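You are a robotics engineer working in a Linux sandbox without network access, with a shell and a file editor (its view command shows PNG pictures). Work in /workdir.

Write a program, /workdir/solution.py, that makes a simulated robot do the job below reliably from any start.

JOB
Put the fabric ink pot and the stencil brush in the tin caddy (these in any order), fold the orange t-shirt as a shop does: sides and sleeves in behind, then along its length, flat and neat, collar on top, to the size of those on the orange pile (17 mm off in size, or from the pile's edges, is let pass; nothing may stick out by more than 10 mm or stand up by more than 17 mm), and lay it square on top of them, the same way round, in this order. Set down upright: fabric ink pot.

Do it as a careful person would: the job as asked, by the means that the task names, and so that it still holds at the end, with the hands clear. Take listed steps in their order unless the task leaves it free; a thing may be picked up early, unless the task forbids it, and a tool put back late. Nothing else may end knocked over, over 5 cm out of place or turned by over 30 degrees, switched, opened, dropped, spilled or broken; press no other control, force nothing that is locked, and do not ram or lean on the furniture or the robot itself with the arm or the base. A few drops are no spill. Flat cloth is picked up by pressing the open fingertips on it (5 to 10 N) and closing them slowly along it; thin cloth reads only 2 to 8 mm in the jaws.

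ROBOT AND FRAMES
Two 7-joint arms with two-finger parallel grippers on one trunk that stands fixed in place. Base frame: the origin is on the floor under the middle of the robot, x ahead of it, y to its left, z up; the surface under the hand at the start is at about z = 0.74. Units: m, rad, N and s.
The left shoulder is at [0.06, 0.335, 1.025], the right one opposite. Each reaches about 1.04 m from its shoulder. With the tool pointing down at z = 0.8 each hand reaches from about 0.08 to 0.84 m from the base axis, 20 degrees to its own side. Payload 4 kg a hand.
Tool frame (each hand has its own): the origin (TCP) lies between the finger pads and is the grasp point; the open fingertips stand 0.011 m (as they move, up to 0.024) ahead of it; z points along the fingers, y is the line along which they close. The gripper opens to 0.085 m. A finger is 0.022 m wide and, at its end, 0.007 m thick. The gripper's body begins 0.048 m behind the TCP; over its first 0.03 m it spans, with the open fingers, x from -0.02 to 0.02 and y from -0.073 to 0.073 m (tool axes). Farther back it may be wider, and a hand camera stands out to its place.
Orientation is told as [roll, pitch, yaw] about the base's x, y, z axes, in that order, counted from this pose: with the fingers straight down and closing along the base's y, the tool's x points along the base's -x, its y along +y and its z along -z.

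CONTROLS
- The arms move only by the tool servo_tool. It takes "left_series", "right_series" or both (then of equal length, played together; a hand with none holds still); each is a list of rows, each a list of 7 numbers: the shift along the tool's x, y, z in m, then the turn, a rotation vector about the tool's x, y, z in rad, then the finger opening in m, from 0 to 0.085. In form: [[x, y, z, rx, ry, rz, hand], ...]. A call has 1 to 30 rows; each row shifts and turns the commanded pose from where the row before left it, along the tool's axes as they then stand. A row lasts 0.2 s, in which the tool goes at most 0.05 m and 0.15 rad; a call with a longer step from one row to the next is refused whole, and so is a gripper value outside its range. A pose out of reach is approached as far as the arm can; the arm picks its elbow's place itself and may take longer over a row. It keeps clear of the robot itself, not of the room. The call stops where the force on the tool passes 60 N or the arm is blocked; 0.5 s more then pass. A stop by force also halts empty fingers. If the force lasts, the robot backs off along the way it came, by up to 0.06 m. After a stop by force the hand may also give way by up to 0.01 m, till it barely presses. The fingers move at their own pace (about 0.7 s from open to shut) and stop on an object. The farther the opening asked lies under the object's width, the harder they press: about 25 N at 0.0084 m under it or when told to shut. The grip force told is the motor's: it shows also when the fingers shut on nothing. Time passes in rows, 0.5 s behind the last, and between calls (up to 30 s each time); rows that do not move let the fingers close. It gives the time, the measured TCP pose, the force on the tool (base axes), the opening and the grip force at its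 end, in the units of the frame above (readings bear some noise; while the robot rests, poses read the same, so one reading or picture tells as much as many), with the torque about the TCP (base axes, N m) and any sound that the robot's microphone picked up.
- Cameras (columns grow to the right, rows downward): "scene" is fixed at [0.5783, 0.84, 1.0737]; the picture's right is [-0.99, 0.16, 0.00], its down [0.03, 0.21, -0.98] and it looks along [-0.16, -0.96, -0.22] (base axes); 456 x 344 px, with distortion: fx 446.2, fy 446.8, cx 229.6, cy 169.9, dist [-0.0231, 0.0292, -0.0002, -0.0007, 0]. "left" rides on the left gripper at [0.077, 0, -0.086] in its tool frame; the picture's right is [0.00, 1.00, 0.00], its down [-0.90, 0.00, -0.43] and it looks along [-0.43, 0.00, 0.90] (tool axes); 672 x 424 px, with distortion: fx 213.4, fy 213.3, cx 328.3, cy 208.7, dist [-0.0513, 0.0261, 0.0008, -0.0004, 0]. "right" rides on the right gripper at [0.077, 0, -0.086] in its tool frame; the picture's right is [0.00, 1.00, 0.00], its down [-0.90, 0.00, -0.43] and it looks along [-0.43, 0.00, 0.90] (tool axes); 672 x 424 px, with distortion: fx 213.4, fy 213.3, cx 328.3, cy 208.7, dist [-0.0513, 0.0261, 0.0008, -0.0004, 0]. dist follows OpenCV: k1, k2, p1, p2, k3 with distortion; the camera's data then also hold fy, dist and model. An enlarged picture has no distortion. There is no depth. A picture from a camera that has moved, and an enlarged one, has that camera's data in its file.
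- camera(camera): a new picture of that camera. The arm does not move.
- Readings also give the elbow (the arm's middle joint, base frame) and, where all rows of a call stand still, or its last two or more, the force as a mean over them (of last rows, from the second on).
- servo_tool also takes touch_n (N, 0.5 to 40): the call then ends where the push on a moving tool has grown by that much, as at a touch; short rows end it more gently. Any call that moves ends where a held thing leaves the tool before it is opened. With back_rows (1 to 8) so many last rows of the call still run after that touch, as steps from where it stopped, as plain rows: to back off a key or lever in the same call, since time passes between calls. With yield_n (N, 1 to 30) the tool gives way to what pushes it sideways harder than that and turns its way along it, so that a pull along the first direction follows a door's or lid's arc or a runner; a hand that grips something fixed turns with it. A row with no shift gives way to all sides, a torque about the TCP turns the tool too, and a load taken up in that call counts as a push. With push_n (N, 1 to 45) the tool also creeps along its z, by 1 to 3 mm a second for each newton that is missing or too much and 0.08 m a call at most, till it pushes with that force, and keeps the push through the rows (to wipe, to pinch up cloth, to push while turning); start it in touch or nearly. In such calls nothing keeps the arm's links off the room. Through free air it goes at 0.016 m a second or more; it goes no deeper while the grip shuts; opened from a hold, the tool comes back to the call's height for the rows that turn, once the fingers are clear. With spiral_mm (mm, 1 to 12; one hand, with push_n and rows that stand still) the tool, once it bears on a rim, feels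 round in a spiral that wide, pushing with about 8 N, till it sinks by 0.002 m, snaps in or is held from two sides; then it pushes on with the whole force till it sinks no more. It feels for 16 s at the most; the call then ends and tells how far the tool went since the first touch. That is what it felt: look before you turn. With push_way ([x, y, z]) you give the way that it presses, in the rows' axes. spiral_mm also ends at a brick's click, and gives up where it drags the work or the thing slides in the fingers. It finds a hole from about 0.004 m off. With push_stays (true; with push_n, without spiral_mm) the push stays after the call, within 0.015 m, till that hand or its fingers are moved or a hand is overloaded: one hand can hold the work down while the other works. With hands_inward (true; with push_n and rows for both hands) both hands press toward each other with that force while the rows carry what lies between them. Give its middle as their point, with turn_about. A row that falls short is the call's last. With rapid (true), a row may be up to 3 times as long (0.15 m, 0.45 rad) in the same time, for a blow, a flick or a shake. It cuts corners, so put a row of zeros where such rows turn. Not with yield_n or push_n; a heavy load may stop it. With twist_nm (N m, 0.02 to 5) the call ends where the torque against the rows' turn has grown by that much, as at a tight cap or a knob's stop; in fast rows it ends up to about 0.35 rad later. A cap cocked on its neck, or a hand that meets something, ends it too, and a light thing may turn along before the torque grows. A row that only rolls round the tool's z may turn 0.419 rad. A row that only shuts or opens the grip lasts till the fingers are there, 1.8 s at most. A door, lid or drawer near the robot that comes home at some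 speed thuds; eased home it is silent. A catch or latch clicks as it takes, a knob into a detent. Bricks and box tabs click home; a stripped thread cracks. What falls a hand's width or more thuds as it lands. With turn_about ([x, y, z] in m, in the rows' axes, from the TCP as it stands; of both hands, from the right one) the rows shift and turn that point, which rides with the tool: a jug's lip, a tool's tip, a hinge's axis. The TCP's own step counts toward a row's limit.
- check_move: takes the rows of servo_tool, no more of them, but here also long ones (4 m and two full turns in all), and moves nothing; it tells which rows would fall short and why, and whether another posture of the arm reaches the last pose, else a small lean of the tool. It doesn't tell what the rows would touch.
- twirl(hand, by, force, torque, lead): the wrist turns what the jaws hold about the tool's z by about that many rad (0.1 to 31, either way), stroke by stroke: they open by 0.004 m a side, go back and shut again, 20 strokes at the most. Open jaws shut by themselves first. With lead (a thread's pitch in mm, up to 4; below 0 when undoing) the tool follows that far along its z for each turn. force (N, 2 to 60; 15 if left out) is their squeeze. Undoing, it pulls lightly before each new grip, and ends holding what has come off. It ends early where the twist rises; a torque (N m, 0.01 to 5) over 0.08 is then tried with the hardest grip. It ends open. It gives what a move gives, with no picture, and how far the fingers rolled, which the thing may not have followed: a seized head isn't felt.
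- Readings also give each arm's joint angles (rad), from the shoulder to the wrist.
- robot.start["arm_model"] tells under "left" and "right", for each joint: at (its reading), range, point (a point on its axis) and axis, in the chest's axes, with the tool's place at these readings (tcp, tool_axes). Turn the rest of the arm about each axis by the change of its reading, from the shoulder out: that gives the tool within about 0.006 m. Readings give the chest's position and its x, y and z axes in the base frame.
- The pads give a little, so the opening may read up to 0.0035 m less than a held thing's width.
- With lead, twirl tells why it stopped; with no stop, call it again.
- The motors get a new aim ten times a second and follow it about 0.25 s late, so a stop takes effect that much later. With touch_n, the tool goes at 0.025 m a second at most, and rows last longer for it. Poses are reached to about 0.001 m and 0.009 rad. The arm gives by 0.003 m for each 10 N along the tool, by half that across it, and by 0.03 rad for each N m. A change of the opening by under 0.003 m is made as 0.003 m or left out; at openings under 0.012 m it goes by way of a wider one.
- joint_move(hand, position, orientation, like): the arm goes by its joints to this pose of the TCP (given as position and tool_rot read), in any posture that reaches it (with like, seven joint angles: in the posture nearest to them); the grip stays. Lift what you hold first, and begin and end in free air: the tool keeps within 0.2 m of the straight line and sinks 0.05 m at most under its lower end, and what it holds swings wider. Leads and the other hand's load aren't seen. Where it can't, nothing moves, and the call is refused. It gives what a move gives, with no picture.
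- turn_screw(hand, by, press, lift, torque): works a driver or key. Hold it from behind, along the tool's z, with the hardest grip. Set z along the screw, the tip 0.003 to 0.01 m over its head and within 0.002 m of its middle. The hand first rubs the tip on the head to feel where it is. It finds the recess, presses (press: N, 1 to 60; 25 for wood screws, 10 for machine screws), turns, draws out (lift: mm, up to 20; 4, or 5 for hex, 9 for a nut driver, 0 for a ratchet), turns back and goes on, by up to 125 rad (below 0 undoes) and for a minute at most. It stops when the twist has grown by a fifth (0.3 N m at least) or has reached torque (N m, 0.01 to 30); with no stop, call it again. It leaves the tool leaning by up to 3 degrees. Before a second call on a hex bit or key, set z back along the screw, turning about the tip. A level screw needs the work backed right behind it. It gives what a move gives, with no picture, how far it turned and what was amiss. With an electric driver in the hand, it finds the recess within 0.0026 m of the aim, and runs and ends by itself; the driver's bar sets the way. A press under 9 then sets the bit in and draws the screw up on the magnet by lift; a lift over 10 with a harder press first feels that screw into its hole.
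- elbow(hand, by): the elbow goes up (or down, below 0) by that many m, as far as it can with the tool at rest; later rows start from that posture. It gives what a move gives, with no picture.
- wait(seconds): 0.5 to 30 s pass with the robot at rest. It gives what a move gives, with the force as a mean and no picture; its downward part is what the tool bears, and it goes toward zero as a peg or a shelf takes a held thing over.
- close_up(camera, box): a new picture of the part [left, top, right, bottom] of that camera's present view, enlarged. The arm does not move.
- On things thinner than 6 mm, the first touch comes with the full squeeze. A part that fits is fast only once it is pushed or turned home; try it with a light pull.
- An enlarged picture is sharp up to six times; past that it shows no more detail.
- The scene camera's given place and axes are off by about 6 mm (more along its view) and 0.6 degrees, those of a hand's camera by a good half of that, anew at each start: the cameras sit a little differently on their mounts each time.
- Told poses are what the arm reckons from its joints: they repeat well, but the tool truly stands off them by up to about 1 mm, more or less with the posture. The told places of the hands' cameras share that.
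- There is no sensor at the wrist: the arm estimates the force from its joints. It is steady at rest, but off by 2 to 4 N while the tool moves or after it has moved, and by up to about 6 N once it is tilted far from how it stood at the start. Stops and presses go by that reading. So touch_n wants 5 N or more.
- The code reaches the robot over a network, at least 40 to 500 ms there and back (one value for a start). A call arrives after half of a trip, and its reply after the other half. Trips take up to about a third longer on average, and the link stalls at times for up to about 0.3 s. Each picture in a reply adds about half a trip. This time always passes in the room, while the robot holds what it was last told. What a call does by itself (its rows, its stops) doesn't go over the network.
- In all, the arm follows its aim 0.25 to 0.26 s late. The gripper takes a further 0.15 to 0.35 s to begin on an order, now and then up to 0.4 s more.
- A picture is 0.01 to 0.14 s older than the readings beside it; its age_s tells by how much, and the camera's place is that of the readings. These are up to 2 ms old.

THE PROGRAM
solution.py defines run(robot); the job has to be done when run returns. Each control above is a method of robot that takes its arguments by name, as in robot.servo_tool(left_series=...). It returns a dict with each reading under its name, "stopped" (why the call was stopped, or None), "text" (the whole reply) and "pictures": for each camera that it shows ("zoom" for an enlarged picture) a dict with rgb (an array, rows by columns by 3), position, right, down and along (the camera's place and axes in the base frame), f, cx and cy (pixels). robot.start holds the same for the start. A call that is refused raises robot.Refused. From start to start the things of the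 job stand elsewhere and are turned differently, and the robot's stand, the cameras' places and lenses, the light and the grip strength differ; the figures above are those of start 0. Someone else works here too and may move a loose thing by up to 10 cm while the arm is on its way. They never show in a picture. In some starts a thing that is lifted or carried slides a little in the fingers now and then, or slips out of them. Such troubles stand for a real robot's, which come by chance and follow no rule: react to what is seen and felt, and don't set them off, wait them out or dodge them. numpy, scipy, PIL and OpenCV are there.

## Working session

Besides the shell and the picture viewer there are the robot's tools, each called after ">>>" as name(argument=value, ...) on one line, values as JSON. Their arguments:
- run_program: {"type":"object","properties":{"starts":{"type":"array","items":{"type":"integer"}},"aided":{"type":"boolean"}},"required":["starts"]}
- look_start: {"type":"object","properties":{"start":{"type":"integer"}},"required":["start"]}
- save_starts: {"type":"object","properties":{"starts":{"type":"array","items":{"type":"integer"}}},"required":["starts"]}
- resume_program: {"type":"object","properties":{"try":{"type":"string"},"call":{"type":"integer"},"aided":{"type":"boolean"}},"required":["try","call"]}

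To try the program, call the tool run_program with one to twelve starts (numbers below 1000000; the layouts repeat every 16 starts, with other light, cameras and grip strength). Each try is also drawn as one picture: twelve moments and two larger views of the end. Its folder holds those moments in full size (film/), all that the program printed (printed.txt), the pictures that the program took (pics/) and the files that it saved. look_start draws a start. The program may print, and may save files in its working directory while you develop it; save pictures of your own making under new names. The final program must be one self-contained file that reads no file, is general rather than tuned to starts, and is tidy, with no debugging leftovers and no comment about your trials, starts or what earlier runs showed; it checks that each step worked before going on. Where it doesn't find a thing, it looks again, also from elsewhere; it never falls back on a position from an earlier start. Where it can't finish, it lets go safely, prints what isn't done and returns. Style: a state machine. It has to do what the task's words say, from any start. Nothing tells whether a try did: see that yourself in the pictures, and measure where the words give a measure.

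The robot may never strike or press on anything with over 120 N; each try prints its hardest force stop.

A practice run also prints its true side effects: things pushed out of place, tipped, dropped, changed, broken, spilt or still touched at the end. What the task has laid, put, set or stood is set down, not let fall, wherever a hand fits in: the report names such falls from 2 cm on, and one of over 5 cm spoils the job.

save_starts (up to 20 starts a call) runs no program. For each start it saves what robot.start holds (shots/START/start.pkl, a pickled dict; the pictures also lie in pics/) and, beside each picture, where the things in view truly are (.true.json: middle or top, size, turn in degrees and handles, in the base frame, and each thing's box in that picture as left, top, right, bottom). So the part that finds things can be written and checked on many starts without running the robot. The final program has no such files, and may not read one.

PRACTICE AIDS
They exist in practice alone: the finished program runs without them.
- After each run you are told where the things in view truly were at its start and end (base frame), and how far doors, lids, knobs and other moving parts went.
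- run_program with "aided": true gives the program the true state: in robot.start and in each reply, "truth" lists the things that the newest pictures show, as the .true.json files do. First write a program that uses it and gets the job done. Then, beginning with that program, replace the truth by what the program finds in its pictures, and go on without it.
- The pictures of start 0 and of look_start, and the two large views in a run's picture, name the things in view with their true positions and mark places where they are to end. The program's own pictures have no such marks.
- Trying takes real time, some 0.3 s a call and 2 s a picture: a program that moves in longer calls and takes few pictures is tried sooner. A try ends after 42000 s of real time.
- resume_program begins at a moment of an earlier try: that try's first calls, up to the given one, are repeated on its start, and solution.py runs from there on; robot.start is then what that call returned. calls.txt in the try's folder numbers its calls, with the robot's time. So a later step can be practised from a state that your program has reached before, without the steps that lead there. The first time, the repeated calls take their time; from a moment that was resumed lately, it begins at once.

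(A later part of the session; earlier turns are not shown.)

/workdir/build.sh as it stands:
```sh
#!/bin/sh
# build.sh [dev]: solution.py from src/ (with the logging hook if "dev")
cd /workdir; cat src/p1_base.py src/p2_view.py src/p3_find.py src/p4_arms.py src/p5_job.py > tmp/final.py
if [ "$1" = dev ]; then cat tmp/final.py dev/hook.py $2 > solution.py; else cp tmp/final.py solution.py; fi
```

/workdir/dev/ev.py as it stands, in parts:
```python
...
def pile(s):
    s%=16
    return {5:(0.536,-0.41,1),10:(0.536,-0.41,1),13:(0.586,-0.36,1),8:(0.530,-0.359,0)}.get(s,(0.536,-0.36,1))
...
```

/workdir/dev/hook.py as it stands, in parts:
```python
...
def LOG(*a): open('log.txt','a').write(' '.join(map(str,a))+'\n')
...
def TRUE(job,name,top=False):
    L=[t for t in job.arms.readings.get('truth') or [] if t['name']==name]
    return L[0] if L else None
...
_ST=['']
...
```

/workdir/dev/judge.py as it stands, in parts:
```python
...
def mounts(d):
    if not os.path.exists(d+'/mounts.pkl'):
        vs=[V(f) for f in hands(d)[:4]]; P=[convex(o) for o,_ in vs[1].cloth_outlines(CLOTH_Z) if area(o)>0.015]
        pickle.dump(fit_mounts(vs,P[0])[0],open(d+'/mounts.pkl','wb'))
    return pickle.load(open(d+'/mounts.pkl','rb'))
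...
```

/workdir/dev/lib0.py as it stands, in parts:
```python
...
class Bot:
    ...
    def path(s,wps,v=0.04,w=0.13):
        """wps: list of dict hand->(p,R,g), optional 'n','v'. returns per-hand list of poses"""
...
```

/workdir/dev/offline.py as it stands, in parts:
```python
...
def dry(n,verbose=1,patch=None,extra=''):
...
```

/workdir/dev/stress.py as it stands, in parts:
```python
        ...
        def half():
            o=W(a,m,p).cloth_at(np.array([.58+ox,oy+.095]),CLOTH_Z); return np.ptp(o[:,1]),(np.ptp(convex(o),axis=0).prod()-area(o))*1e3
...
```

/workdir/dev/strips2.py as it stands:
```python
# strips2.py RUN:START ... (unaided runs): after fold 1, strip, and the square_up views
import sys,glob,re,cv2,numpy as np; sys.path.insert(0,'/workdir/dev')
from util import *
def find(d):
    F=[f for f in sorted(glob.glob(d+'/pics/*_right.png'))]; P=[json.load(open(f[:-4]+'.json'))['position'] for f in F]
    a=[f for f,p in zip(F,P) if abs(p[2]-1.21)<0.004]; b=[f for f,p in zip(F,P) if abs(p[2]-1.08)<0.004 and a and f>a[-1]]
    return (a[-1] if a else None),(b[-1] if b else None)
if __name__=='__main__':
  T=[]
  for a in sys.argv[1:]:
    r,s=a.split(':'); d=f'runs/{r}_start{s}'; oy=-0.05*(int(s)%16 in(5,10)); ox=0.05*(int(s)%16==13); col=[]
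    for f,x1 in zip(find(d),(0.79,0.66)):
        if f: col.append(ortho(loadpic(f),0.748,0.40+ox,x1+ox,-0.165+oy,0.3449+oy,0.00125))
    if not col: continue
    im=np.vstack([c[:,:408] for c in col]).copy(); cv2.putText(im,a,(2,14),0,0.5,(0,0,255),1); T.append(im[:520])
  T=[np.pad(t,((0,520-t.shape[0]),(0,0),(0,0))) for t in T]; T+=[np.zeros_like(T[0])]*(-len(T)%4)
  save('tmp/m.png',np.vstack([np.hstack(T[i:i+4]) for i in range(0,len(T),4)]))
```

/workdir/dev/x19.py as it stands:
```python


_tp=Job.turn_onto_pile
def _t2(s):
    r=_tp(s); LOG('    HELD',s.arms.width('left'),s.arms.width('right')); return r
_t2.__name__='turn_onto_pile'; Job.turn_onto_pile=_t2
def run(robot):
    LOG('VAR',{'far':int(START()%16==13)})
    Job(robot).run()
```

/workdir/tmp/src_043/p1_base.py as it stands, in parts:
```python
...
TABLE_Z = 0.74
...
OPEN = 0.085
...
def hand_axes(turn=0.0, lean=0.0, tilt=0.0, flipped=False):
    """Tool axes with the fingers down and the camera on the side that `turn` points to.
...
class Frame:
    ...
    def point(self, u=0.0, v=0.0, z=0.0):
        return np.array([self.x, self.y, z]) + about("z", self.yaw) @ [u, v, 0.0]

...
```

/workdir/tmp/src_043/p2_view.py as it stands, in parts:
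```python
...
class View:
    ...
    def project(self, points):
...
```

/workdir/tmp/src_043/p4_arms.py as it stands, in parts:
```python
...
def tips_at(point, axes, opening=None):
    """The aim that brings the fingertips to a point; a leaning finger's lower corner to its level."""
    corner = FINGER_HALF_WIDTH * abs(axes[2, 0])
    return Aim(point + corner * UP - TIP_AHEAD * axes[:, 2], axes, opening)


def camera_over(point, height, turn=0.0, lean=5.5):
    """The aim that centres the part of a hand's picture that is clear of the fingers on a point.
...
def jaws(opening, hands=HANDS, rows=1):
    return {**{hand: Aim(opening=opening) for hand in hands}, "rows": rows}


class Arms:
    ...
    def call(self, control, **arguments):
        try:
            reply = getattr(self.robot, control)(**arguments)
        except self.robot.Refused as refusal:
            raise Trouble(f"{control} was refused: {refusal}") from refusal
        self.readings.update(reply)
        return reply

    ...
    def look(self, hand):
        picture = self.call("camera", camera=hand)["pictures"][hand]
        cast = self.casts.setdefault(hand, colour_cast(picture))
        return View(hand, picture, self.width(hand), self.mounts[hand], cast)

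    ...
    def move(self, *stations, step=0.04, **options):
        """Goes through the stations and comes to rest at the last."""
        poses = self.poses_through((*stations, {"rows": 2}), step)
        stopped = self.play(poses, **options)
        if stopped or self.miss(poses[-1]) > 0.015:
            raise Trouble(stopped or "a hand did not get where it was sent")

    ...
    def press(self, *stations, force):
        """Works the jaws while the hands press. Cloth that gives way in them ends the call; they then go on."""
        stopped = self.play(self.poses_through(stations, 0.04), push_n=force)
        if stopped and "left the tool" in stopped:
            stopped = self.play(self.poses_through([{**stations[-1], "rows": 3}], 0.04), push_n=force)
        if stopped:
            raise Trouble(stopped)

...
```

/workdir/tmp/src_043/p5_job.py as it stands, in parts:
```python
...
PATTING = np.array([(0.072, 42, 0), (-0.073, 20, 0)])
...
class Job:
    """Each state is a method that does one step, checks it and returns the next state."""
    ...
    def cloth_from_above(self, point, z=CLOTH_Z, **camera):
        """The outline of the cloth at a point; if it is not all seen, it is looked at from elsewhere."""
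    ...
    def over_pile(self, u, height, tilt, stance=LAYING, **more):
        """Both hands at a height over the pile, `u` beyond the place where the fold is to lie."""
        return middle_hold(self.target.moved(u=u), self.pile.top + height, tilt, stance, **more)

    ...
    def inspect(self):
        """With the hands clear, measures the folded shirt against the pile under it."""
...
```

```bash
cd /workdir && cat src/p2_view.py | head -120; cat runs/043_start624/pics/*zoom*.json | head -40; cat dev/util.py
```

```text
# ---------------------------------------------------------------- pictures

FINGER_SLOPE = 0.09      # below this slope of a ray, the hand's own fingers stand in the picture
PALM_SLOPE = 0.5         # and below this one the gap between them ends
DARK_NOISE = 6           # added to each channel, so that the colours of dark pixels are steady


def colour_cast(picture):
    """How much warmer than usual a camera shows things, judged by the gripper's black palm."""
    row, column = round(picture["cy"] + 0.9 * picture["f"]), round(picture["cx"])
    red, _, blue = np.mean(picture["rgb"][row - 17:row + 17, column - 40:column + 40], axis=(0, 1)) + DARK_NOISE
    return 0.65 * (np.log(red / blue) - 0.18)


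class View:
    """A hand camera's picture, its pixels sorted by colour, and its place in the base frame."""

    def __init__(self, hand, picture, opening, mount, cast):
        self.hand = hand
        self.mount = mount
        self.told_position = np.array(picture["position"], float)
        self.told_axes = np.column_stack([picture["right"], picture["down"], picture["along"]])
        self.focal = np.array([picture["f"], picture.get("fy", picture["f"])], float)
        self.centre = np.array([picture["cx"], picture["cy"]], float)
        self.dist = np.array(picture.get("dist", np.zeros(5)), float)

        rgb = cv2.GaussianBlur(np.asarray(picture["rgb"], np.float32), (0, 0), 0.8) + DARK_NOISE
        red, green, blue = np.moveaxis(rgb, 2, 0)
        rows, columns = np.indices(red.shape)
        across = np.abs(columns - self.centre[0]) / self.focal[0]
        below = (rows - self.centre[1]) / self.focal[1]
        between_fingers = (across < opening / 0.24 - 0.06) & (below < PALM_SLOPE)
        self.clear = (below < FINGER_SLOPE) | between_fingers

        redness, warmth = np.log(red / green), np.log(red / blue) - np.float32(cast)
        glare = np.clip((red - 245) / 12, 0, 1)      # where red is cut off, orange shows paler than it is
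        self.redness = np.maximum(redness, glare * np.minimum(0.85 * redness + 0.35 * warmth, 0.5))
        cloth = (self.redness > 0.36) & (warmth > 0.8) & self.clear
        seen = cloth.sum() > 500
        self.cloth_redness = np.median(self.redness[cloth]) - 0.18 if seen else 0.32
        cloth_green = np.median(green[cloth]) if seen else 0.65 * np.median(green[self.clear])
        shade = np.log(green / cloth_green)
        blue = (warmth < -0.17) & self.clear
        beside_blue = cv2.dilate(blue.astype(np.uint8), np.ones((5, 5), np.uint8)) > 0
        dark = (warmth < 0.45) & (shade < -0.3) & self.clear
        self.masks = {
            "blue": blue,
            "bluish": ((warmth < -0.1) | (beside_blue & (warmth < 0.12)) | (dark & (warmth < 0.2))) & self.clear,
            "dark": dark & ~beside_blue,
            "grey": (warmth < 0.22) & (shade < 0.5) & (glare < 0.5) & self.clear,
            "warm": ((warmth > 0.25) | (glare > 0.5)) & self.clear,
        }

    def pose(self, mount=None):
        """The camera's place and axes, with the turn and shift on its mount allowed for."""
        mount = self.mount if mount is None else mount
        return self.told_position + self.told_axes @ mount[3:], self.told_axes @ cv2.Rodrigues(mount[:3])[0]

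    def project(self, points):
        position, axes = self.pose()
        seen = (np.asarray(points) - position) @ axes
        x, y = np.moveaxis(seen[..., :2] / np.maximum(seen[..., 2:], 1e-3), -1, 0)
        k1, k2, p1, p2, k3 = self.dist
        r2 = np.minimum(x * x + y * y, 6.0)
        gain = 1 + r2 * (k1 + r2 * (k2 + r2 * k3))
        bent = [x * gain + 2 * p1 * x * y + p2 * (r2 + 2 * x * x), y * gain + p1 * (r2 + 2 * y * y) + 2 * p2 * x * y]
        return np.clip(np.stack(bent, -1) * self.focal + self.centre, -5000, 5000)

    def ground(self, pixels, z, mount=None):
        """Where the rays of these pixels meet the level z."""
        position, axes = self.pose(mount)
        bent = ((np.asarray(pixels, float) - self.centre) / self.focal).reshape(-1, 1, 2)
        slopes = cv2.undistortPoints(bent, np.eye(3), self.dist).reshape(-1, 2)
        rays = np.column_stack([slopes, np.ones(len(slopes))]) @ axes.T
        return position + rays * ((z - position[2]) / np.minimum(rays[:, 2], -1e-3))[:, None]

    def sample(self, image, points):
        """The values of a picture-sized array at a grid of points; zero outside the picture."""
        pixels = self.project(points).astype(np.float32)
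        return cv2.remap(image.astype(np.float32), pixels[..., 0], pixels[..., 1], cv2.INTER_LINEAR)

    def cloth_outlines(self, z):
        """The orange patches, largest first, as (outline at level z, whether it is wholly in view)."""
        scale = 3
        fine = cv2.resize(self.redness * self.clear, None, fx=scale, fy=scale, interpolation=cv2.INTER_LINEAR)
        inner = cv2.erode(self.clear.astype(np.uint8), np.ones((5, 5), np.uint8), borderValue=0)
        patches = []
        for rough in contours(fine > self.cloth_redness):
            inside = cv2.fillPoly(np.zeros(fine.shape, np.uint8), [rough], 1) > 0
            level = np.median(fine[inside & (fine > self.cloth_redness)]) - 0.17      # leaves out its shadow
            for pixels in contours(inside & (fine > level)):
                whole = inner[pixels[:, 1] // scale, pixels[:, 0] // scale].all()
                patches.append((self.ground((pixels + 0.5) / scale - 0.5, z)[:, :2], whole))
        return sorted(patches, key=lambda patch: -area(patch[0]))

    def cloth_at(self, point, z):
        """The outline of the orange patch with its middle near this point, if it is wholly in view."""
        for outline, whole in self.cloth_outlines(z):
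            if whole and np.linalg.norm(middle(convex(outline)) - point[:2]) < 0.1:
                return outline
        return None


def contours(mask):
    """The pixels round each large patch of a mask."""
    mask = cv2.morphologyEx(mask.astype(np.uint8), cv2.MORPH_OPEN, np.ones((5, 5), np.uint8))
    return [line[:, 0] for line in cv2.findContours(mask, cv2.RETR_EXTERNAL, cv2.CHAIN_APPROX_NONE)[0] if len(line) > 300]


def area(outline):
    return cv2.contourArea(outline.astype(np.float32))


def middle(outline):
    moments = cv2.moments(outline.astype(np.float32))
    return np.array([moments["m10"], moments["m01"]]) / moments["m00"]


def convex(outline):
{"position": [0.9368, 0.7336, 1.1216], "right": [-0.8413, 0.5405, 0.0], "down": [0.1404, 0.2185, -0.9657], "along": [-0.522, -0.8125, -0.2597], "f": 1203.9, "cx": 486.9, "cy": 139.1, "age_s": 0.106}import numpy as np, cv2, json, pickle
def project(pic, P):
    P=np.asarray(P,float); d=P-np.asarray(pic['position'])
    z=d@np.asarray(pic['along']); z=np.where(z>1e-3,z,np.nan)
    x=d@np.asarray(pic['right'])/z; y=d@np.asarray(pic['down'])/z
    k1,k2,p1,p2,k3=pic.get('dist',[0]*5) if pic.get('dist') is not None else [0]*5
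    r2=x*x+y*y; g=1+r2*(k1+r2*(k2+r2*k3))
    xd=x*g+2*p1*x*y+p2*(r2+2*x*x); yd=y*g+p1*(r2+2*y*y)+2*p2*x*y
    return np.stack([pic['f']*xd+pic['cx'],pic.get('fy',pic['f'])*yd+pic['cy']],-1)
def ortho(pic,z,x0=0.3,x1=1.0,y0=-0.6,y1=0.5,res=0.001):
    xs=np.arange(x1,x0,-res); ys=np.arange(y1,y0,-res)
    X,Y=np.meshgrid(xs,ys,indexing='ij')
    uv=np.nan_to_num(project(pic,np.stack([X,Y,np.full_like(X,z)],-1)),nan=-10).astype(np.float32)
    return cv2.remap(pic['rgb'],uv[...,0],uv[...,1],cv2.INTER_CUBIC)
def grid(img,x1=1.0,y1=0.5,res=0.001,step=0.05):
    img=img.copy(); h,w=img.shape[:2]
    ov=img.copy()
    for x in np.arange(np.floor(x1/step)*step,x1-h*res,-step):
        r=int(round((x1-x)/res)); cv2.line(ov,(0,r),(w,r),(0,255,255),1); cv2.putText(img,f'{x:.2f}',(0,r-2),0,0.4,(0,0,255),1);cv2.putText(ov,f'{x:.2f}',(0,r-2),0,0.4,(0,0,255),1)
    for y in np.arange(np.floor(y1/step)*step,y1-w*res,-step):
        c=int(round((y1-y)/res)); cv2.line(ov,(c,0),(c,h),(0,255,255),1); cv2.putText(img,f'{y:.2f}',(c+2,12),0,0.35,(0,0,255),1);cv2.putText(ov,f'{y:.2f}',(c+2,12),0,0.35,(0,0,255),1)
    return cv2.addWeighted(img,0.7,ov,0.3,0)
def loadpic(png):
    p=json.load(open(png[:-4]+'.json'))
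    p={k:(np.array(v) if isinstance(v,list) else v) for k,v in p.items()}
    p['rgb']=cv2.imread(png)[:,:,::-1].copy(); return p
def save(name,rgb): cv2.imwrite(name,np.ascontiguousarray(rgb[:,:,::-1]))
def start(s): return pickle.load(open(f'/workdir/shots/{s}/start.pkl','rb'))
```

```bash
cd /workdir && cat dev/x19.py > dev/x20.py && cat >> dev/x20.py <<'E'
def TOP(s,tag):
    s.arms.call('camera',camera='scene'); t=TRUE(s,'orange t-shirt'); LOG('    TOP',tag,t and t['top_z'],t and t['corners'])
def STEREO(s,tag,frame,z,half=(0.125,0.11),height=0.29):
    out=[]
    for du,dv in ((0,0.06),(0,-0.04),(-0.03,0.01)):
        s.arms.move({'right':camera_over(frame.point(du,dv),height+z-0.8)}); s.arms.call('wait',seconds=0.5)
        v=s.arms.look('right'); px=v.project(np.array([frame.point(a*half[0],b*half[1],z) for a in(1,-1) for b in(1,-1)]))
        box=[int(max(0,px[:,0].min())),int(max(0,px[:,1].min())),int(min(672,px[:,0].max())),int(min(424,px[:,1].max()))]
        out.append(s.arms.call('close_up',camera='right',box=box)['pictures']['zoom'])
    _pk.dump((out,s.arms.mounts['right'],v.told_axes,(frame.x,frame.y,frame.yaw)),open(f'stereo_{tag}.pkl','wb'))
_rel=Job.release
def _rel2(s):
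    def pat(u,height,stance=PATTING,**more): return s.over_pile(u,height,10,stance,opening=0.02,**more)
    s.arms.move(jaws(0.03), s.over_pile(-0.023, 0.073, 15, step=0.02), pat(0.008,0.073)); TOP(s,'released')
    s.arms.move(pat(0.008,0.023, step=0.02)); s.arms.press(jaws(0.02, rows=2), force=10); s.arms.move(pat(0.008,0.08)); TOP(s,'patted')
    s.to_do.remove("fold the t-shirt")
    try: s.inspect()
    except Trouble as e: print('inspect',e)
    STEREO(s,'a',s.pile.frame,0.81)
    s.arms.move({'right':camera_over(s.pile.frame.point(),0.36,turn=-90)}); s.arms.move({'right':pat(0.008,0.12)['right']}); s.arms.move(pat(0.008,0.08))
    for force,us in ((12,(0.045,0.085,0.125,0.165)),(30,(0.0,0.045,0.085,0.125,0.165))):
        for u in us:
            s.arms.move(pat(u,0.055),pat(u,0.026,step=0.02)); s.arms.press(jaws(0.02,rows=3),force=force); s.arms.move(pat(u,0.06))
            TOP(s,f'F{force}_u{u}')
    s.arms.move(pat(0.1,0.09))
    s.arms.move({"left": tips_at(s.pile.frame.point(-0.04, 0.45, TABLE_Z + 0.22), hand_axes(-90, 25), OPEN),"right": camera_over(s.pile.frame.point(), 0.36, turn=-90)})
    STEREO(s,'b',s.pile.frame,0.81)
    _ST[0]='inspect'; s.cloth_from_above(s.pile.frame.point(), s.pile.top + 0.012, height=0.41)
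_rel2.__name__='release'; Job.release=_rel2
E
./build.sh dev dev/x20.py && cat > tmp/t20.py <<'E'
import sys; sys.path.insert(0,'/workdir/dev')
import offline
extra='''
def _rel2(s):
    def pat(u,height,stance=PATTING,**more): return s.over_pile(u,height,10,stance,opening=0.02,**more)
    s.arms.move(jaws(0.03), s.over_pile(-0.023, 0.073, 15, step=0.02), pat(0.008,0.073))
    s.arms.move(pat(0.008,0.023, step=0.02)); s.arms.press(jaws(0.02, rows=2), force=10); s.arms.move(pat(0.008,0.08))
    s.inspect()
    for du,dv in ((0,0.06),(0,-0.04),(-0.03,0.01)): s.arms.move({'right':camera_over(s.pile.frame.point(du,dv),0.3)})
    s.arms.move({'right':camera_over(s.pile.frame.point(),0.36,turn=-90)}); s.arms.move({'right':pat(0.008,0.12)['right']}); s.arms.move(pat(0.008,0.08))
    for u in (0.045,0.085,0.125,0.165,0.0,0.165):
        s.arms.move(pat(u,0.055),pat(u,0.026,step=0.02)); s.arms.move(pat(u,0.06))
    s.arms.move(pat(0.1,0.09))
    s.arms.move({"left": tips_at(s.pile.frame.point(-0.04, 0.45, TABLE_Z + 0.22), hand_axes(-90, 25), OPEN),"right": camera_over(s.pile.frame.point(), 0.36, turn=-90)})
_rel2.__name__='release'; Job.release=_rel2
'''
for n in (0,5,13): offline.dry(n,extra=extra)
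E
python3 tmp/t20.py | grep -v pinch_first
```

```text
  draw_onto_pile t=212 arm=0.152 | l [ 0.9  1.  -0.7  1.   1.5  0.9 -1.9] r [ 0.1  0.7 -0.1  1.4  0.5  1.1 -0.5]
  turn_onto_pile t=218 arm=0.157 grip=0.018 rq6=0.125 | l [ 0.4  1.1 -0.9  1.6  1.9  0.3 -0.8] r [ 0.1  0.4  0.2  2.3  0.2  0.1 -1.7]
  release        t=220 rq6=0.125 | l [ 0.3  1.1 -1.   1.5  1.3  0.4 -0.2] r [ 0.4  0.4  0.4  2.2  0.4  0.5 -1.9]
layout 0 t=271 ['r90/15', 'r51/15']
  draw_onto_pile t=211 arm=0.138 | l [ 1.   1.1 -0.6  0.8  1.3  0.9 -1.7] r [-0.   0.6 -0.1  1.4  0.5  1.1 -0.5]
  turn_onto_pile t=217 arm=0.139 grip=0.018 rq6=0.120 | l [ 0.6  1.1 -0.8  1.4  1.6  0.3 -0.6] r [-0.1  0.4  0.2  2.3  0.1  0.1 -1.4]
  release        t=219 rq6=0.120 | l [ 0.4  1.1 -1.   1.4  1.2  0.4 -0.1] r [ 0.2  0.4  0.4  2.2  0.4  0.4 -1.8]
layout 5 t=269 ['r90/15', 'r47/15']
  draw_onto_pile t=243 arm=0.148 | l [ 0.8  1.1 -0.6  0.9  1.4  0.8 -1.7] r [ 0.1  0.8 -0.1  1.2  0.5  1.2 -0.5]
  turn_onto_pile t=249 arm=0.142 grip=0.018 | l [ 0.4  1.1 -0.8  1.5  1.5  0.3 -0.3] r [ 0.1  0.5  0.2  2.2  0.2  0.2 -1.7]
layout 13 t=302 ['r90/15', 'l-17/15', 'r-25/15']
```

>>> run_program(starts=[640,641,642,643,644,645,646,647,648,649,650,651], aided=true)

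```text
start 640: the program ran to its end; ended at 329 s after 166 calls; force stops 0; side effects: none; picture: runs/044_start640/film.png
truly, at the start (base frame, m): fabric ink pot middle [0.51, -0.214, 0.766], turned -98.0 degrees; tin caddy top [0.735, -0.365, 0.743], turned -90.0 degrees; stencil brush middle [0.545, 0.254, 0.787], turned -113.0 degrees; orange t-shirt middle [0.646, -0.005, 0.742], its own corners (two of the hem, then the upper outer ends) [[0.415, 0.161, 0.742], [0.415, -0.172, 0.742], [0.761, -0.258, 0.743], [0.761, 0.247, 0.743]], the middle of its top edge [0.849, -0.005, 0.742], 100% lying open; folded orange t-shirt middle [0.536, -0.36, 0.771], turned -89.0 degrees; folded orange t-shirt middle [0.535, -0.368, 0.75], turned -91.0 degrees; tin caddy middle [0.735, -0.365, 0.755], turned -90.0 degrees
truly, at the end (base frame, m): fabric ink pot middle [0.755, -0.399, 0.77], turned 171.0 degrees; tin caddy top [0.735, -0.365, 0.743], turned -90.0 degrees; stencil brush middle [0.761, -0.328, 0.791], turned -164.0 degrees; orange t-shirt middle [0.525, -0.363, 0.795], its own corners (two of the hem, then the upper outer ends) [[0.6, -0.323, 0.784], [0.601, -0.398, 0.787], [0.592, -0.318, 0.798], [0.577, -0.403, 0.794]], the middle of its top edge [0.648, -0.367, 0.783], 29% lying open; folded orange t-shirt middle [0.536, -0.36, 0.771], turned -89.0 degrees; folded orange t-shirt middle [0.535, -0.368, 0.75], turned -91.0 degrees; tin caddy middle [0.735, -0.365, 0.755], turned -90.0 degrees
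The job is done.

start 641: the program ran to its end; ended at 353 s after 166 calls; force stops 0; side effects: none; picture: runs/044_start641/film.png
truly, at the start (base frame, m): fabric ink pot middle [0.573, -0.209, 0.766], turned -89.0 degrees; tin caddy top [0.735, -0.365, 0.743], turned -90.0 degrees; stencil brush middle [0.595, 0.273, 0.787], turned -57.0 degrees; orange t-shirt middle [0.646, -0.005, 0.742], its own corners (two of the hem, then the upper outer ends) [[0.415, 0.162, 0.742], [0.415, -0.171, 0.742], [0.761, -0.257, 0.743], [0.761, 0.247, 0.743]], the middle of its top edge [0.849, -0.005, 0.742], 100% lying open; folded orange t-shirt middle [0.536, -0.36, 0.771], turned -89.0 degrees; folded orange t-shirt middle [0.535, -0.368, 0.75], turned -91.0 degrees; tin caddy middle [0.735, -0.365, 0.755], turned -90.0 degrees
truly, at the end (base frame, m): fabric ink pot middle [0.754, -0.398, 0.77], turned 179.0 degrees; tin caddy top [0.735, -0.365, 0.743], turned -90.0 degrees; stencil brush middle [0.755, -0.327, 0.791], turned -106.0 degrees; orange t-shirt middle [0.524, -0.356, 0.795], its own corners (two of the hem, then the upper outer ends) [[0.601, -0.318, 0.787], [0.608, -0.42, 0.785], [0.592, -0.322, 0.802], [0.572, -0.381, 0.792]], the middle of its top edge [0.648, -0.354, 0.783], 30% lying open; folded orange t-shirt middle [0.536, -0.36, 0.771], turned -89.0 degrees; folded orange t-shirt middle [0.535, -0.368, 0.75], turned -91.0 degrees; tin caddy middle [0.735, -0.365, 0.755], turned -90.0 degrees
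The job is done.

start 642: the program ran to its end; ended at 346 s after 166 calls; force stops 0; side effects: none; picture: runs/044_start642/film.png
truly, at the start (base frame, m): fabric ink pot middle [0.564, -0.206, 0.766], turned -87.0 degrees; tin caddy top [0.735, -0.365, 0.743], turned -90.0 degrees; stencil brush middle [0.5, 0.181, 0.787], turned -96.0 degrees; orange t-shirt middle [0.646, -0.005, 0.742], its own corners (two of the hem, then the upper outer ends) [[0.415, 0.161, 0.742], [0.415, -0.172, 0.742], [0.761, -0.258, 0.743], [0.761, 0.247, 0.743]], the middle of its top edge [0.849, -0.005, 0.742], 100% lying open; folded orange t-shirt middle [0.536, -0.36, 0.771], turned -89.0 degrees; folded orange t-shirt middle [0.535, -0.368, 0.75], turned -91.0 degrees; tin caddy middle [0.735, -0.365, 0.755], turned -90.0 degrees
truly, at the end (base frame, m): fabric ink pot middle [0.756, -0.399, 0.77], turned -179.0 degrees; tin caddy top [0.735, -0.365, 0.743], turned -90.0 degrees; stencil brush middle [0.759, -0.328, 0.791], turned -144.0 degrees; orange t-shirt middle [0.526, -0.363, 0.795], its own corners (two of the hem, then the upper outer ends) [[0.598, -0.323, 0.789], [0.606, -0.426, 0.784], [0.583, -0.317, 0.803], [0.593, -0.384, 0.783]], the middle of its top edge [0.649, -0.375, 0.783], 30% lying open; folded orange t-shirt middle [0.536, -0.36, 0.771], turned -89.0 degrees; folded orange t-shirt middle [0.535, -0.368, 0.75], turned -91.0 degrees; tin caddy middle [0.735, -0.365, 0.755], turned -90.0 degrees
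inspect the t-shirt stands out over the pile
Not done: lay it square on the pile.

start 643: the program ran to its end; ended at 361 s after 189 calls; force stops 0; side effects: none; picture: runs/044_start643/film.png
truly, at the start (base frame, m): fabric ink pot middle [0.559, -0.208, 0.766], turned -77.0 degrees; tin caddy top [0.735, -0.365, 0.743], turned -90.0 degrees; stencil brush middle [0.562, 0.296, 0.752], turned 133.0 degrees; orange t-shirt middle [0.646, -0.005, 0.742], its own corners (two of the hem, then the upper outer ends) [[0.415, 0.162, 0.742], [0.415, -0.171, 0.742], [0.761, -0.257, 0.743], [0.761, 0.247, 0.743]], the middle of its top edge [0.849, -0.005, 0.742], 100% lying open; folded orange t-shirt middle [0.536, -0.36, 0.771], turned -89.0 degrees; folded orange t-shirt middle [0.535, -0.368, 0.75], turned -91.0 degrees; tin caddy middle [0.735, -0.365, 0.755], turned -90.0 degrees; checked napkin middle [0.607, 0.469, 0.76], its own corners [[0.706, 0.527, 0.741], [0.652, 0.406, 0.741], [0.652, 0.416, 0.756], [0.493, 0.545, 0.741]], 28% lying open
truly, at the end (base frame, m): fabric ink pot middle [0.76, -0.403, 0.77], turned -167.0 degrees; tin caddy top [0.735, -0.365, 0.743], turned -90.0 degrees; stencil brush middle [0.735, -0.333, 0.756], turned -55.0 degrees; orange t-shirt middle [0.525, -0.366, 0.796], its own corners (two of the hem, then the upper outer ends) [[0.588, -0.33, 0.787], [0.587, -0.379, 0.785], [0.595, -0.317, 0.795], [0.566, -0.427, 0.793]], the middle of its top edge [0.649, -0.357, 0.783], 28% lying open; folded orange t-shirt middle [0.536, -0.36, 0.771], turned -89.0 degrees; folded orange t-shirt middle [0.535, -0.368, 0.75], turned -91.0 degrees; tin caddy middle [0.735, -0.365, 0.755], turned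 -90.0 degrees
The job is done.

start 644: the program ran to its end; ended at 353 s after 166 calls; force stops 0; side effects: none; picture: runs/044_start644/film.png
truly, at the start (base frame, m): fabric ink pot middle [0.505, -0.214, 0.766], turned -80.0 degrees; tin caddy top [0.735, -0.365, 0.743], turned -90.0 degrees; stencil brush middle [0.465, 0.197, 0.787], turned -119.0 degrees; orange t-shirt middle [0.646, -0.005, 0.742], its own corners (two of the hem, then the upper outer ends) [[0.415, 0.161, 0.742], [0.415, -0.172, 0.742], [0.761, -0.258, 0.743], [0.761, 0.247, 0.743]], the middle of its top edge [0.849, -0.005, 0.742], 100% lying open; folded orange t-shirt middle [0.536, -0.36, 0.771], turned -89.0 degrees; folded orange t-shirt middle [0.535, -0.368, 0.75], turned -91.0 degrees; tin caddy middle [0.735, -0.365, 0.755], turned -90.0 degrees; checked napkin middle [0.607, 0.469, 0.76], its own corners [[0.706, 0.527, 0.741], [0.653, 0.406, 0.741], [0.652, 0.416, 0.756], [0.493, 0.545, 0.741]], 28% lying open
truly, at the end (base frame, m): fabric ink pot middle [0.757, -0.397, 0.77], turned -170.0 degrees; tin caddy top [0.735, -0.365, 0.743], turned -90.0 degrees; stencil brush middle [0.759, -0.327, 0.791], turned -173.0 degrees; orange t-shirt middle [0.523, -0.361, 0.795], its own corners (two of the hem, then the upper outer ends) [[0.603, -0.317, 0.785], [0.61, -0.43, 0.785], [0.592, -0.326, 0.804], [0.582, -0.396, 0.788]], the middle of its top edge [0.643, -0.373, 0.783], 29% lying open; folded orange t-shirt middle [0.536, -0.36, 0.771], turned -89.0 degrees; folded orange t-shirt middle [0.535, -0.368, 0.75], turned -91.0 degrees; tin caddy middle [0.735, -0.365, 0.755], turned -90.0 degrees
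The job is done.

start 645: the program ran to its end; ended at 365 s after 169 calls; force stops 0; side effects: none; picture: runs/044_start645/film.png
truly, at the start (base frame, m): fabric ink pot middle [0.499, -0.257, 0.766], turned -91.0 degrees; tin caddy top [0.735, -0.415, 0.743], turned -90.0 degrees; stencil brush middle [0.542, 0.18, 0.787], turned -120.0 degrees; orange t-shirt middle [0.646, -0.055, 0.742], its own corners (two of the hem, then the upper outer ends) [[0.415, 0.111, 0.742], [0.415, -0.222, 0.742], [0.761, -0.308, 0.743], [0.761, 0.197, 0.743]], the middle of its top edge [0.849, -0.055, 0.742], 100% lying open; folded orange t-shirt middle [0.536, -0.41, 0.771], turned -89.0 degrees; folded orange t-shirt middle [0.535, -0.418, 0.75], turned -91.0 degrees; tin caddy middle [0.735, -0.415, 0.755], turned -90.0 degrees; checked napkin middle [0.607, 0.419, 0.76], its own corners [[0.706, 0.477, 0.741], [0.653, 0.356, 0.741], [0.652, 0.366, 0.756], [0.493, 0.495, 0.741]], 28% lying open
truly, at the end (base frame, m): fabric ink pot middle [0.756, -0.446, 0.77], turned 179.0 degrees; tin caddy top [0.735, -0.415, 0.743], turned -90.0 degrees; stencil brush middle [0.759, -0.375, 0.791], turned -166.0 degrees; orange t-shirt middle [0.522, -0.411, 0.795], its own corners (two of the hem, then the upper outer ends) [[0.592, -0.372, 0.787], [0.606, -0.448, 0.786], [0.59, -0.36, 0.801], [0.569, -0.465, 0.798]], the middle of its top edge [0.641, -0.41, 0.783], 28% lying open; folded orange t-shirt middle [0.536, -0.41, 0.771], turned -89.0 degrees; folded orange t-shirt middle [0.535, -0.418, 0.75], turned -91.0 degrees; tin caddy middle [0.735, -0.415, 0.755], turned -90.0 degrees
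The job is done.

start 646: the program ran to its end; ended at 407 s after 169 calls; force stops 0; side effects: none; picture: runs/044_start646/film.png
truly, at the start (base frame, m): fabric ink pot middle [0.48, -0.205, 0.766], turned -82.0 degrees; tin caddy top [0.735, -0.365, 0.743], turned -90.0 degrees; stencil brush middle [0.587, 0.258, 0.787], turned -116.0 degrees; orange t-shirt middle [0.646, -0.005, 0.742], its own corners (two of the hem, then the upper outer ends) [[0.415, 0.162, 0.742], [0.415, -0.171, 0.742], [0.761, -0.257, 0.743], [0.761, 0.247, 0.743]], the middle of its top edge [0.849, -0.005, 0.742], 100% lying open; folded orange t-shirt middle [0.536, -0.36, 0.771], turned -89.0 degrees; folded orange t-shirt middle [0.535, -0.368, 0.75], turned -91.0 degrees; tin caddy middle [0.735, -0.365, 0.755], turned -90.0 degrees; checked napkin middle [0.607, 0.469, 0.76], its own corners [[0.706, 0.527, 0.741], [0.652, 0.406, 0.741], [0.652, 0.416, 0.756], [0.493, 0.545, 0.741]], 28% lying open
truly, at the end (base frame, m): fabric ink pot middle [0.752, -0.398, 0.77], turned -172.0 degrees; tin caddy top [0.735, -0.365, 0.743], turned -90.0 degrees; stencil brush middle [0.753, -0.327, 0.791], turned -170.0 degrees; orange t-shirt middle [0.524, -0.361, 0.793], its own corners (two of the hem, then the upper outer ends) [[0.61, -0.29, 0.785], [0.614, -0.402, 0.79], [0.595, -0.325, 0.8], [0.563, -0.406, 0.792]], the middle of its top edge [0.646, -0.362, 0.784], 30% lying open; folded orange t-shirt middle [0.536, -0.36, 0.771], turned -89.0 degrees; folded orange t-shirt middle [0.535, -0.368, 0.75], turned -91.0 degrees; tin caddy middle [0.735, -0.365, 0.755], turned -90.0 degrees
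The job is done.

start 647: the program ran to its end; ended at 328 s after 166 calls; force stops 0; side effects: none; picture: runs/044_start647/film.png
truly, at the start (base frame, m): fabric ink pot middle [0.48, -0.207, 0.766], turned -101.0 degrees; tin caddy top [0.735, -0.365, 0.743], turned -90.0 degrees; stencil brush middle [0.573, 0.186, 0.787], turned -126.0 degrees; orange t-shirt middle [0.646, -0.005, 0.742], its own corners (two of the hem, then the upper outer ends) [[0.415, 0.162, 0.742], [0.415, -0.171, 0.742], [0.761, -0.257, 0.743], [0.761, 0.247, 0.743]], the middle of its top edge [0.849, -0.005, 0.742], 100% lying open; folded orange t-shirt middle [0.536, -0.36, 0.771], turned -89.0 degrees; folded orange t-shirt middle [0.535, -0.368, 0.75], turned -91.0 degrees; tin caddy middle [0.735, -0.365, 0.755], turned -90.0 degrees
truly, at the end (base frame, m): fabric ink pot middle [0.755, -0.395, 0.77], turned 170.0 degrees; tin caddy top [0.735, -0.365, 0.743], turned -90.0 degrees; stencil brush middle [0.759, -0.326, 0.791], turned -171.0 degrees; orange t-shirt middle [0.526, -0.358, 0.795], its own corners (two of the hem, then the upper outer ends) [[0.58, -0.27, 0.786], [0.605, -0.417, 0.784], [0.585, -0.316, 0.796], [0.604, -0.37, 0.782]], the middle of its top edge [0.649, -0.361, 0.783], 31% lying open; folded orange t-shirt middle [0.536, -0.36, 0.771], turned -89.0 degrees; folded orange t-shirt middle [0.535, -0.368, 0.75], turned -91.0 degrees; tin caddy middle [0.735, -0.365, 0.755], turned -90.0 degrees
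The job is done.

start 648: the program ran to its end; ended at 378 s after 183 calls; force stops 0; side effects: none; picture: runs/044_start648/film.png
truly, at the start (base frame, m): fabric ink pot middle [0.526, -0.217, 0.766], turned -81.0 degrees; tin caddy top [0.735, -0.365, 0.743], turned -90.0 degrees; stencil brush middle [0.608, 0.306, 0.752], turned 137.0 degrees; orange t-shirt middle [0.646, -0.005, 0.742], its own corners (two of the hem, then the upper outer ends) [[0.415, 0.162, 0.742], [0.415, -0.171, 0.742], [0.761, -0.257, 0.743], [0.761, 0.247, 0.743]], the middle of its top edge [0.849, -0.005, 0.742], 100% lying open; folded orange t-shirt middle [0.53, -0.359, 0.771], turned -90.0 degrees; folded orange t-shirt middle [0.529, -0.368, 0.75], turned -93.0 degrees; checked napkin middle [0.607, 0.469, 0.76], its own corners [[0.706, 0.527, 0.741], [0.652, 0.406, 0.741], [0.652, 0.416, 0.756], [0.493, 0.545, 0.741]], 28% lying open; tin caddy middle [0.735, -0.365, 0.755], turned -90.0 degrees
truly, at the end (base frame, m): fabric ink pot middle [0.757, -0.401, 0.77], turned -171.0 degrees; tin caddy top [0.735, -0.365, 0.743], turned -90.0 degrees; stencil brush middle [0.732, -0.33, 0.756], turned 126.0 degrees; orange t-shirt middle [0.519, -0.361, 0.796], its own corners (two of the hem, then the upper outer ends) [[0.603, -0.326, 0.786], [0.592, -0.416, 0.786], [0.587, -0.32, 0.803], [0.564, -0.356, 0.783]], the middle of its top edge [0.639, -0.374, 0.783], 29% lying open; folded orange t-shirt middle [0.53, -0.359, 0.771], turned -90.0 degrees; folded orange t-shirt middle [0.529, -0.368, 0.75], turned -93.0 degrees; tin caddy middle [0.735, -0.365, 0.755], turned -90.0 degrees; checked napkin middle [0.607, 0.469, 0.76], its own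 corners [[0.706, 0.527, 0.741], [0.652, 0.406, 0.741], [0.652, 0.416, 0.756], [0.493, 0.545, 0.741]], 28% lying open
The job is done.

start 649: the program ran to its end; ended at 360 s after 183 calls; force stops 0; side effects: none; picture: runs/044_start649/film.png
truly, at the start (base frame, m): fabric ink pot middle [0.559, -0.206, 0.766], turned -86.0 degrees; tin caddy top [0.735, -0.365, 0.743], turned -90.0 degrees; stencil brush middle [0.61, 0.287, 0.752], turned -83.0 degrees; orange t-shirt middle [0.646, -0.005, 0.742], its own corners (two of the hem, then the upper outer ends) [[0.415, 0.162, 0.742], [0.415, -0.171, 0.742], [0.761, -0.257, 0.743], [0.761, 0.247, 0.743]], the middle of its top edge [0.849, -0.005, 0.742], 100% lying open; folded orange t-shirt middle [0.536, -0.36, 0.771], turned -89.0 degrees; folded orange t-shirt middle [0.535, -0.368, 0.75], turned -91.0 degrees; checked napkin middle [0.607, 0.469, 0.76], its own corners [[0.706, 0.527, 0.741], [0.652, 0.406, 0.741], [0.652, 0.416, 0.756], [0.493, 0.545, 0.741]], 28% lying open
truly, at the end (base frame, m): fabric ink pot middle [0.756, -0.405, 0.77], turned 178.0 degrees; tin caddy top [0.735, -0.365, 0.743], turned -90.0 degrees; stencil brush middle [0.737, -0.333, 0.756], turned -51.0 degrees; orange t-shirt middle [0.526, -0.367, 0.795], its own corners (two of the hem, then the upper outer ends) [[0.611, -0.336, 0.79], [0.604, -0.415, 0.783], [0.593, -0.325, 0.802], [0.583, -0.412, 0.798]], the middle of its top edge [0.645, -0.37, 0.783], 29% lying open; folded orange t-shirt middle [0.536, -0.36, 0.771], turned -89.0 degrees; folded orange t-shirt middle [0.535, -0.368, 0.75], turned -91.0 degrees; tin caddy middle [0.735, -0.365, 0.755], turned -90.0 degrees
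The job is done.

start 650: the program ran to its end; ended at 392 s after 191 calls; force stops 0; side effects: none; picture: runs/044_start650/film.png
truly, at the start (base frame, m): fabric ink pot middle [0.493, -0.269, 0.766], turned -91.0 degrees; tin caddy top [0.735, -0.415, 0.743], turned -90.0 degrees; stencil brush middle [0.478, 0.168, 0.787], turned -58.0 degrees; orange t-shirt middle [0.646, -0.055, 0.742], its own corners (two of the hem, then the upper outer ends) [[0.415, 0.112, 0.742], [0.415, -0.221, 0.742], [0.761, -0.307, 0.743], [0.761, 0.197, 0.743]], the middle of its top edge [0.849, -0.055, 0.742], 100% lying open; folded orange t-shirt middle [0.536, -0.41, 0.771], turned -89.0 degrees; folded orange t-shirt middle [0.535, -0.418, 0.75], turned -91.0 degrees; tin caddy middle [0.735, -0.415, 0.755], turned -90.0 degrees
truly, at the end (base frame, m): fabric ink pot middle [0.753, -0.448, 0.77], turned 178.0 degrees; tin caddy top [0.735, -0.415, 0.743], turned -90.0 degrees; stencil brush middle [0.758, -0.378, 0.791], turned 137.0 degrees; orange t-shirt middle [0.528, -0.416, 0.794], its own corners (two of the hem, then the upper outer ends) [[0.616, -0.368, 0.786], [0.608, -0.457, 0.784], [0.598, -0.373, 0.802], [0.581, -0.448, 0.792]], the middle of its top edge [0.648, -0.433, 0.783], 29% lying open; folded orange t-shirt middle [0.536, -0.41, 0.771], turned -89.0 degrees; folded orange t-shirt middle [0.535, -0.418, 0.75], turned -91.0 degrees; tin caddy middle [0.735, -0.415, 0.755], turned -90.0 degrees
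The job is done.

start 651: the program ran to its end; ended at 350 s after 167 calls; force stops 0; side effects: none; picture: runs/044_start651/film.png
truly, at the start (base frame, m): fabric ink pot middle [0.54, -0.206, 0.766], turned -71.0 degrees; tin caddy top [0.735, -0.365, 0.743], turned -90.0 degrees; stencil brush middle [0.565, 0.238, 0.787], turned -105.0 degrees; orange t-shirt middle [0.646, -0.005, 0.742], its own corners (two of the hem, then the upper outer ends) [[0.415, 0.162, 0.742], [0.415, -0.171, 0.742], [0.761, -0.257, 0.743], [0.761, 0.247, 0.743]], the middle of its top edge [0.849, -0.005, 0.742], 100% lying open; folded orange t-shirt middle [0.536, -0.36, 0.771], turned -89.0 degrees; folded orange t-shirt middle [0.535, -0.368, 0.75], turned -91.0 degrees; tin caddy middle [0.735, -0.365, 0.755], turned -90.0 degrees
truly, at the end (base frame, m): fabric ink pot middle [0.754, -0.399, 0.77], turned -163.0 degrees; tin caddy top [0.735, -0.365, 0.743], turned -90.0 degrees; stencil brush middle [0.757, -0.327, 0.791], turned -154.0 degrees; orange t-shirt middle [0.525, -0.364, 0.795], its own corners (two of the hem, then the upper outer ends) [[0.59, -0.325, 0.789], [0.606, -0.406, 0.786], [0.592, -0.325, 0.805], [0.571, -0.41, 0.793]], the middle of its top edge [0.646, -0.371, 0.783], 29% lying open; folded orange t-shirt middle [0.536, -0.36, 0.771], turned -89.0 degrees; folded orange t-shirt middle [0.535, -0.368, 0.75], turned -91.0 degrees; tin caddy middle [0.735, -0.365, 0.755], turned -90.0 degrees
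The job is done.
```

```bash
cd /workdir; for d in runs/044_start*; do echo -n "${d#runs/} "; grep 'TOP' $d/log.txt | awk '{printf "%3.0f ", ($3-0.782)*1000}'; echo; done; grep 'TOP' runs/044_start640/log.txt | awk '{printf "%s ", $2}'; echo; grep -h '!!' runs/044_*/log.txt | cut -c1-150 | sort | uniq -c | sort -rn | head -5; python3 dev/fact.py 044 2>/dev/null | head -13; python3 dev/judge.py 044 2>/dev/null | cut -c1-80
```

```text
044_start640  35  35  35  34  35  35  33  35  34  34  34 
044_start641  39  39  38  37  37  36  36  38  38  37  37 
044_start642  41  40  39  40  38  38  37  39  40  38  38 
044_start643  40  40  40  40  40  39  39  39  38  38  38 
044_start644  40  39  38  37  36  36  36  36  37  37  36 
044_start645  43  43  41  41  39  39  40  40  41  40  40 
044_start646  38  38  37  35  31  31  31  31  33  32  32 
044_start647  43  42  42  41  40  40  40  41  41  41  41 
044_start648  43  42  40  39  39  39  38  39  40  39  39 
044_start649  35  35  35  35  35  35  35  35  36  36  36 
044_start650  36  35  34  33  32  32  32  32  32  33  33 
044_start651  42  42  42  42  40  39  39  39  40  40  40 
released patted F12_u0.045 F12_u0.085 F12_u0.125 F12_u0.165 F30_u0.0 F30_u0.045 F30_u0.085 F30_u0.125 F30_u0.165 
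                             W     L     R    nL    nR   far  near   top  neck  hemL  hemR   slR   slL strip    hL    hR
044_start640  0            190    87   104    68    87   123   113    16    -9    36    39    41    44   171   7.8   8.5
044_start641  0            193    94    99    88    84   122   116    19     4    41    61    37    22   172   5.3   6.8
044_start642  0            207    97   110    59    85   123   111    20   -17    36    67    42    25   166   6.0   7.1
044_start643  0            185    86    99    82    85   126   106    20     1    29    20    42    68   170   5.0   6.5
044_start644  0            197    91   106    75    82   117   118    18   -15    42    71    33    37   166   5.6   7.2
044_start645  0            181    88    93    86    84   122   117    22    -2    37    39    49    56   169   6.5   6.7
044_start646  0            200    96   103    92    87   120   111    14    -4    69    43    34    46   174   7.6   7.1
044_start647  0            206   105   101    77    86   122   110    23    -3    89    58    43    11   173   7.1   7.1
044_start648  0            195    88   107    88    83   122   113    21   -15    33    57    39    -3   175   5.3   7.7
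044_start649  0            195    85   111    85    88   118   115    18   -12    23    56    34    53   173   6.0   7.2
044_start650  0            197    89   107    89    88   121   109    15   -25    41    48    36    39   174   6.4   6.7
044_start651  0            191    86   106    81    86   119   112    22   -13    34    47    34    51   174   5.9   8.0
044_start640       outline L  -8 R  +9 far  +9 near  -1 size 190x237 | The job i
044_start641       outline L  -0 R  +4 far  +8 near  +1 size 193x238 | The job i
044_start642       outline L  +3 R +16 far  +9 near  -4 size 207x234 | inspect t
044_start643       outline L  -9 R  +4 far +11 near  -9 size 185x231 | box L -26
044_start644       outline L  -3 R +11 far  +3 near  +3 size 197x235 | The job i
044_start645       outline L  -6 R  -1 far  +7 near  +3 size 181x239 | box L  -2
044_start646       outline L  +2 R  +9 far  +5 near  -4 size 200x230 | box L  +1
044_start647       outline L +10 R  +7 far  +8 near  -5 size 206x232 | The job i
044_start648       outline L  -7 R +12 far  +7 near  -2 size 195x234 | box L  -4
044_start649       outline L -10 R +16 far  +4 near  +0 size 195x233 | The job i
044_start650       outline L  -5 R +13 far  +7 near  -6 size 197x230 | box L -12
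044_start651       outline L  -9 R +11 far  +4 near  -3 size 191x231 | The job i
```

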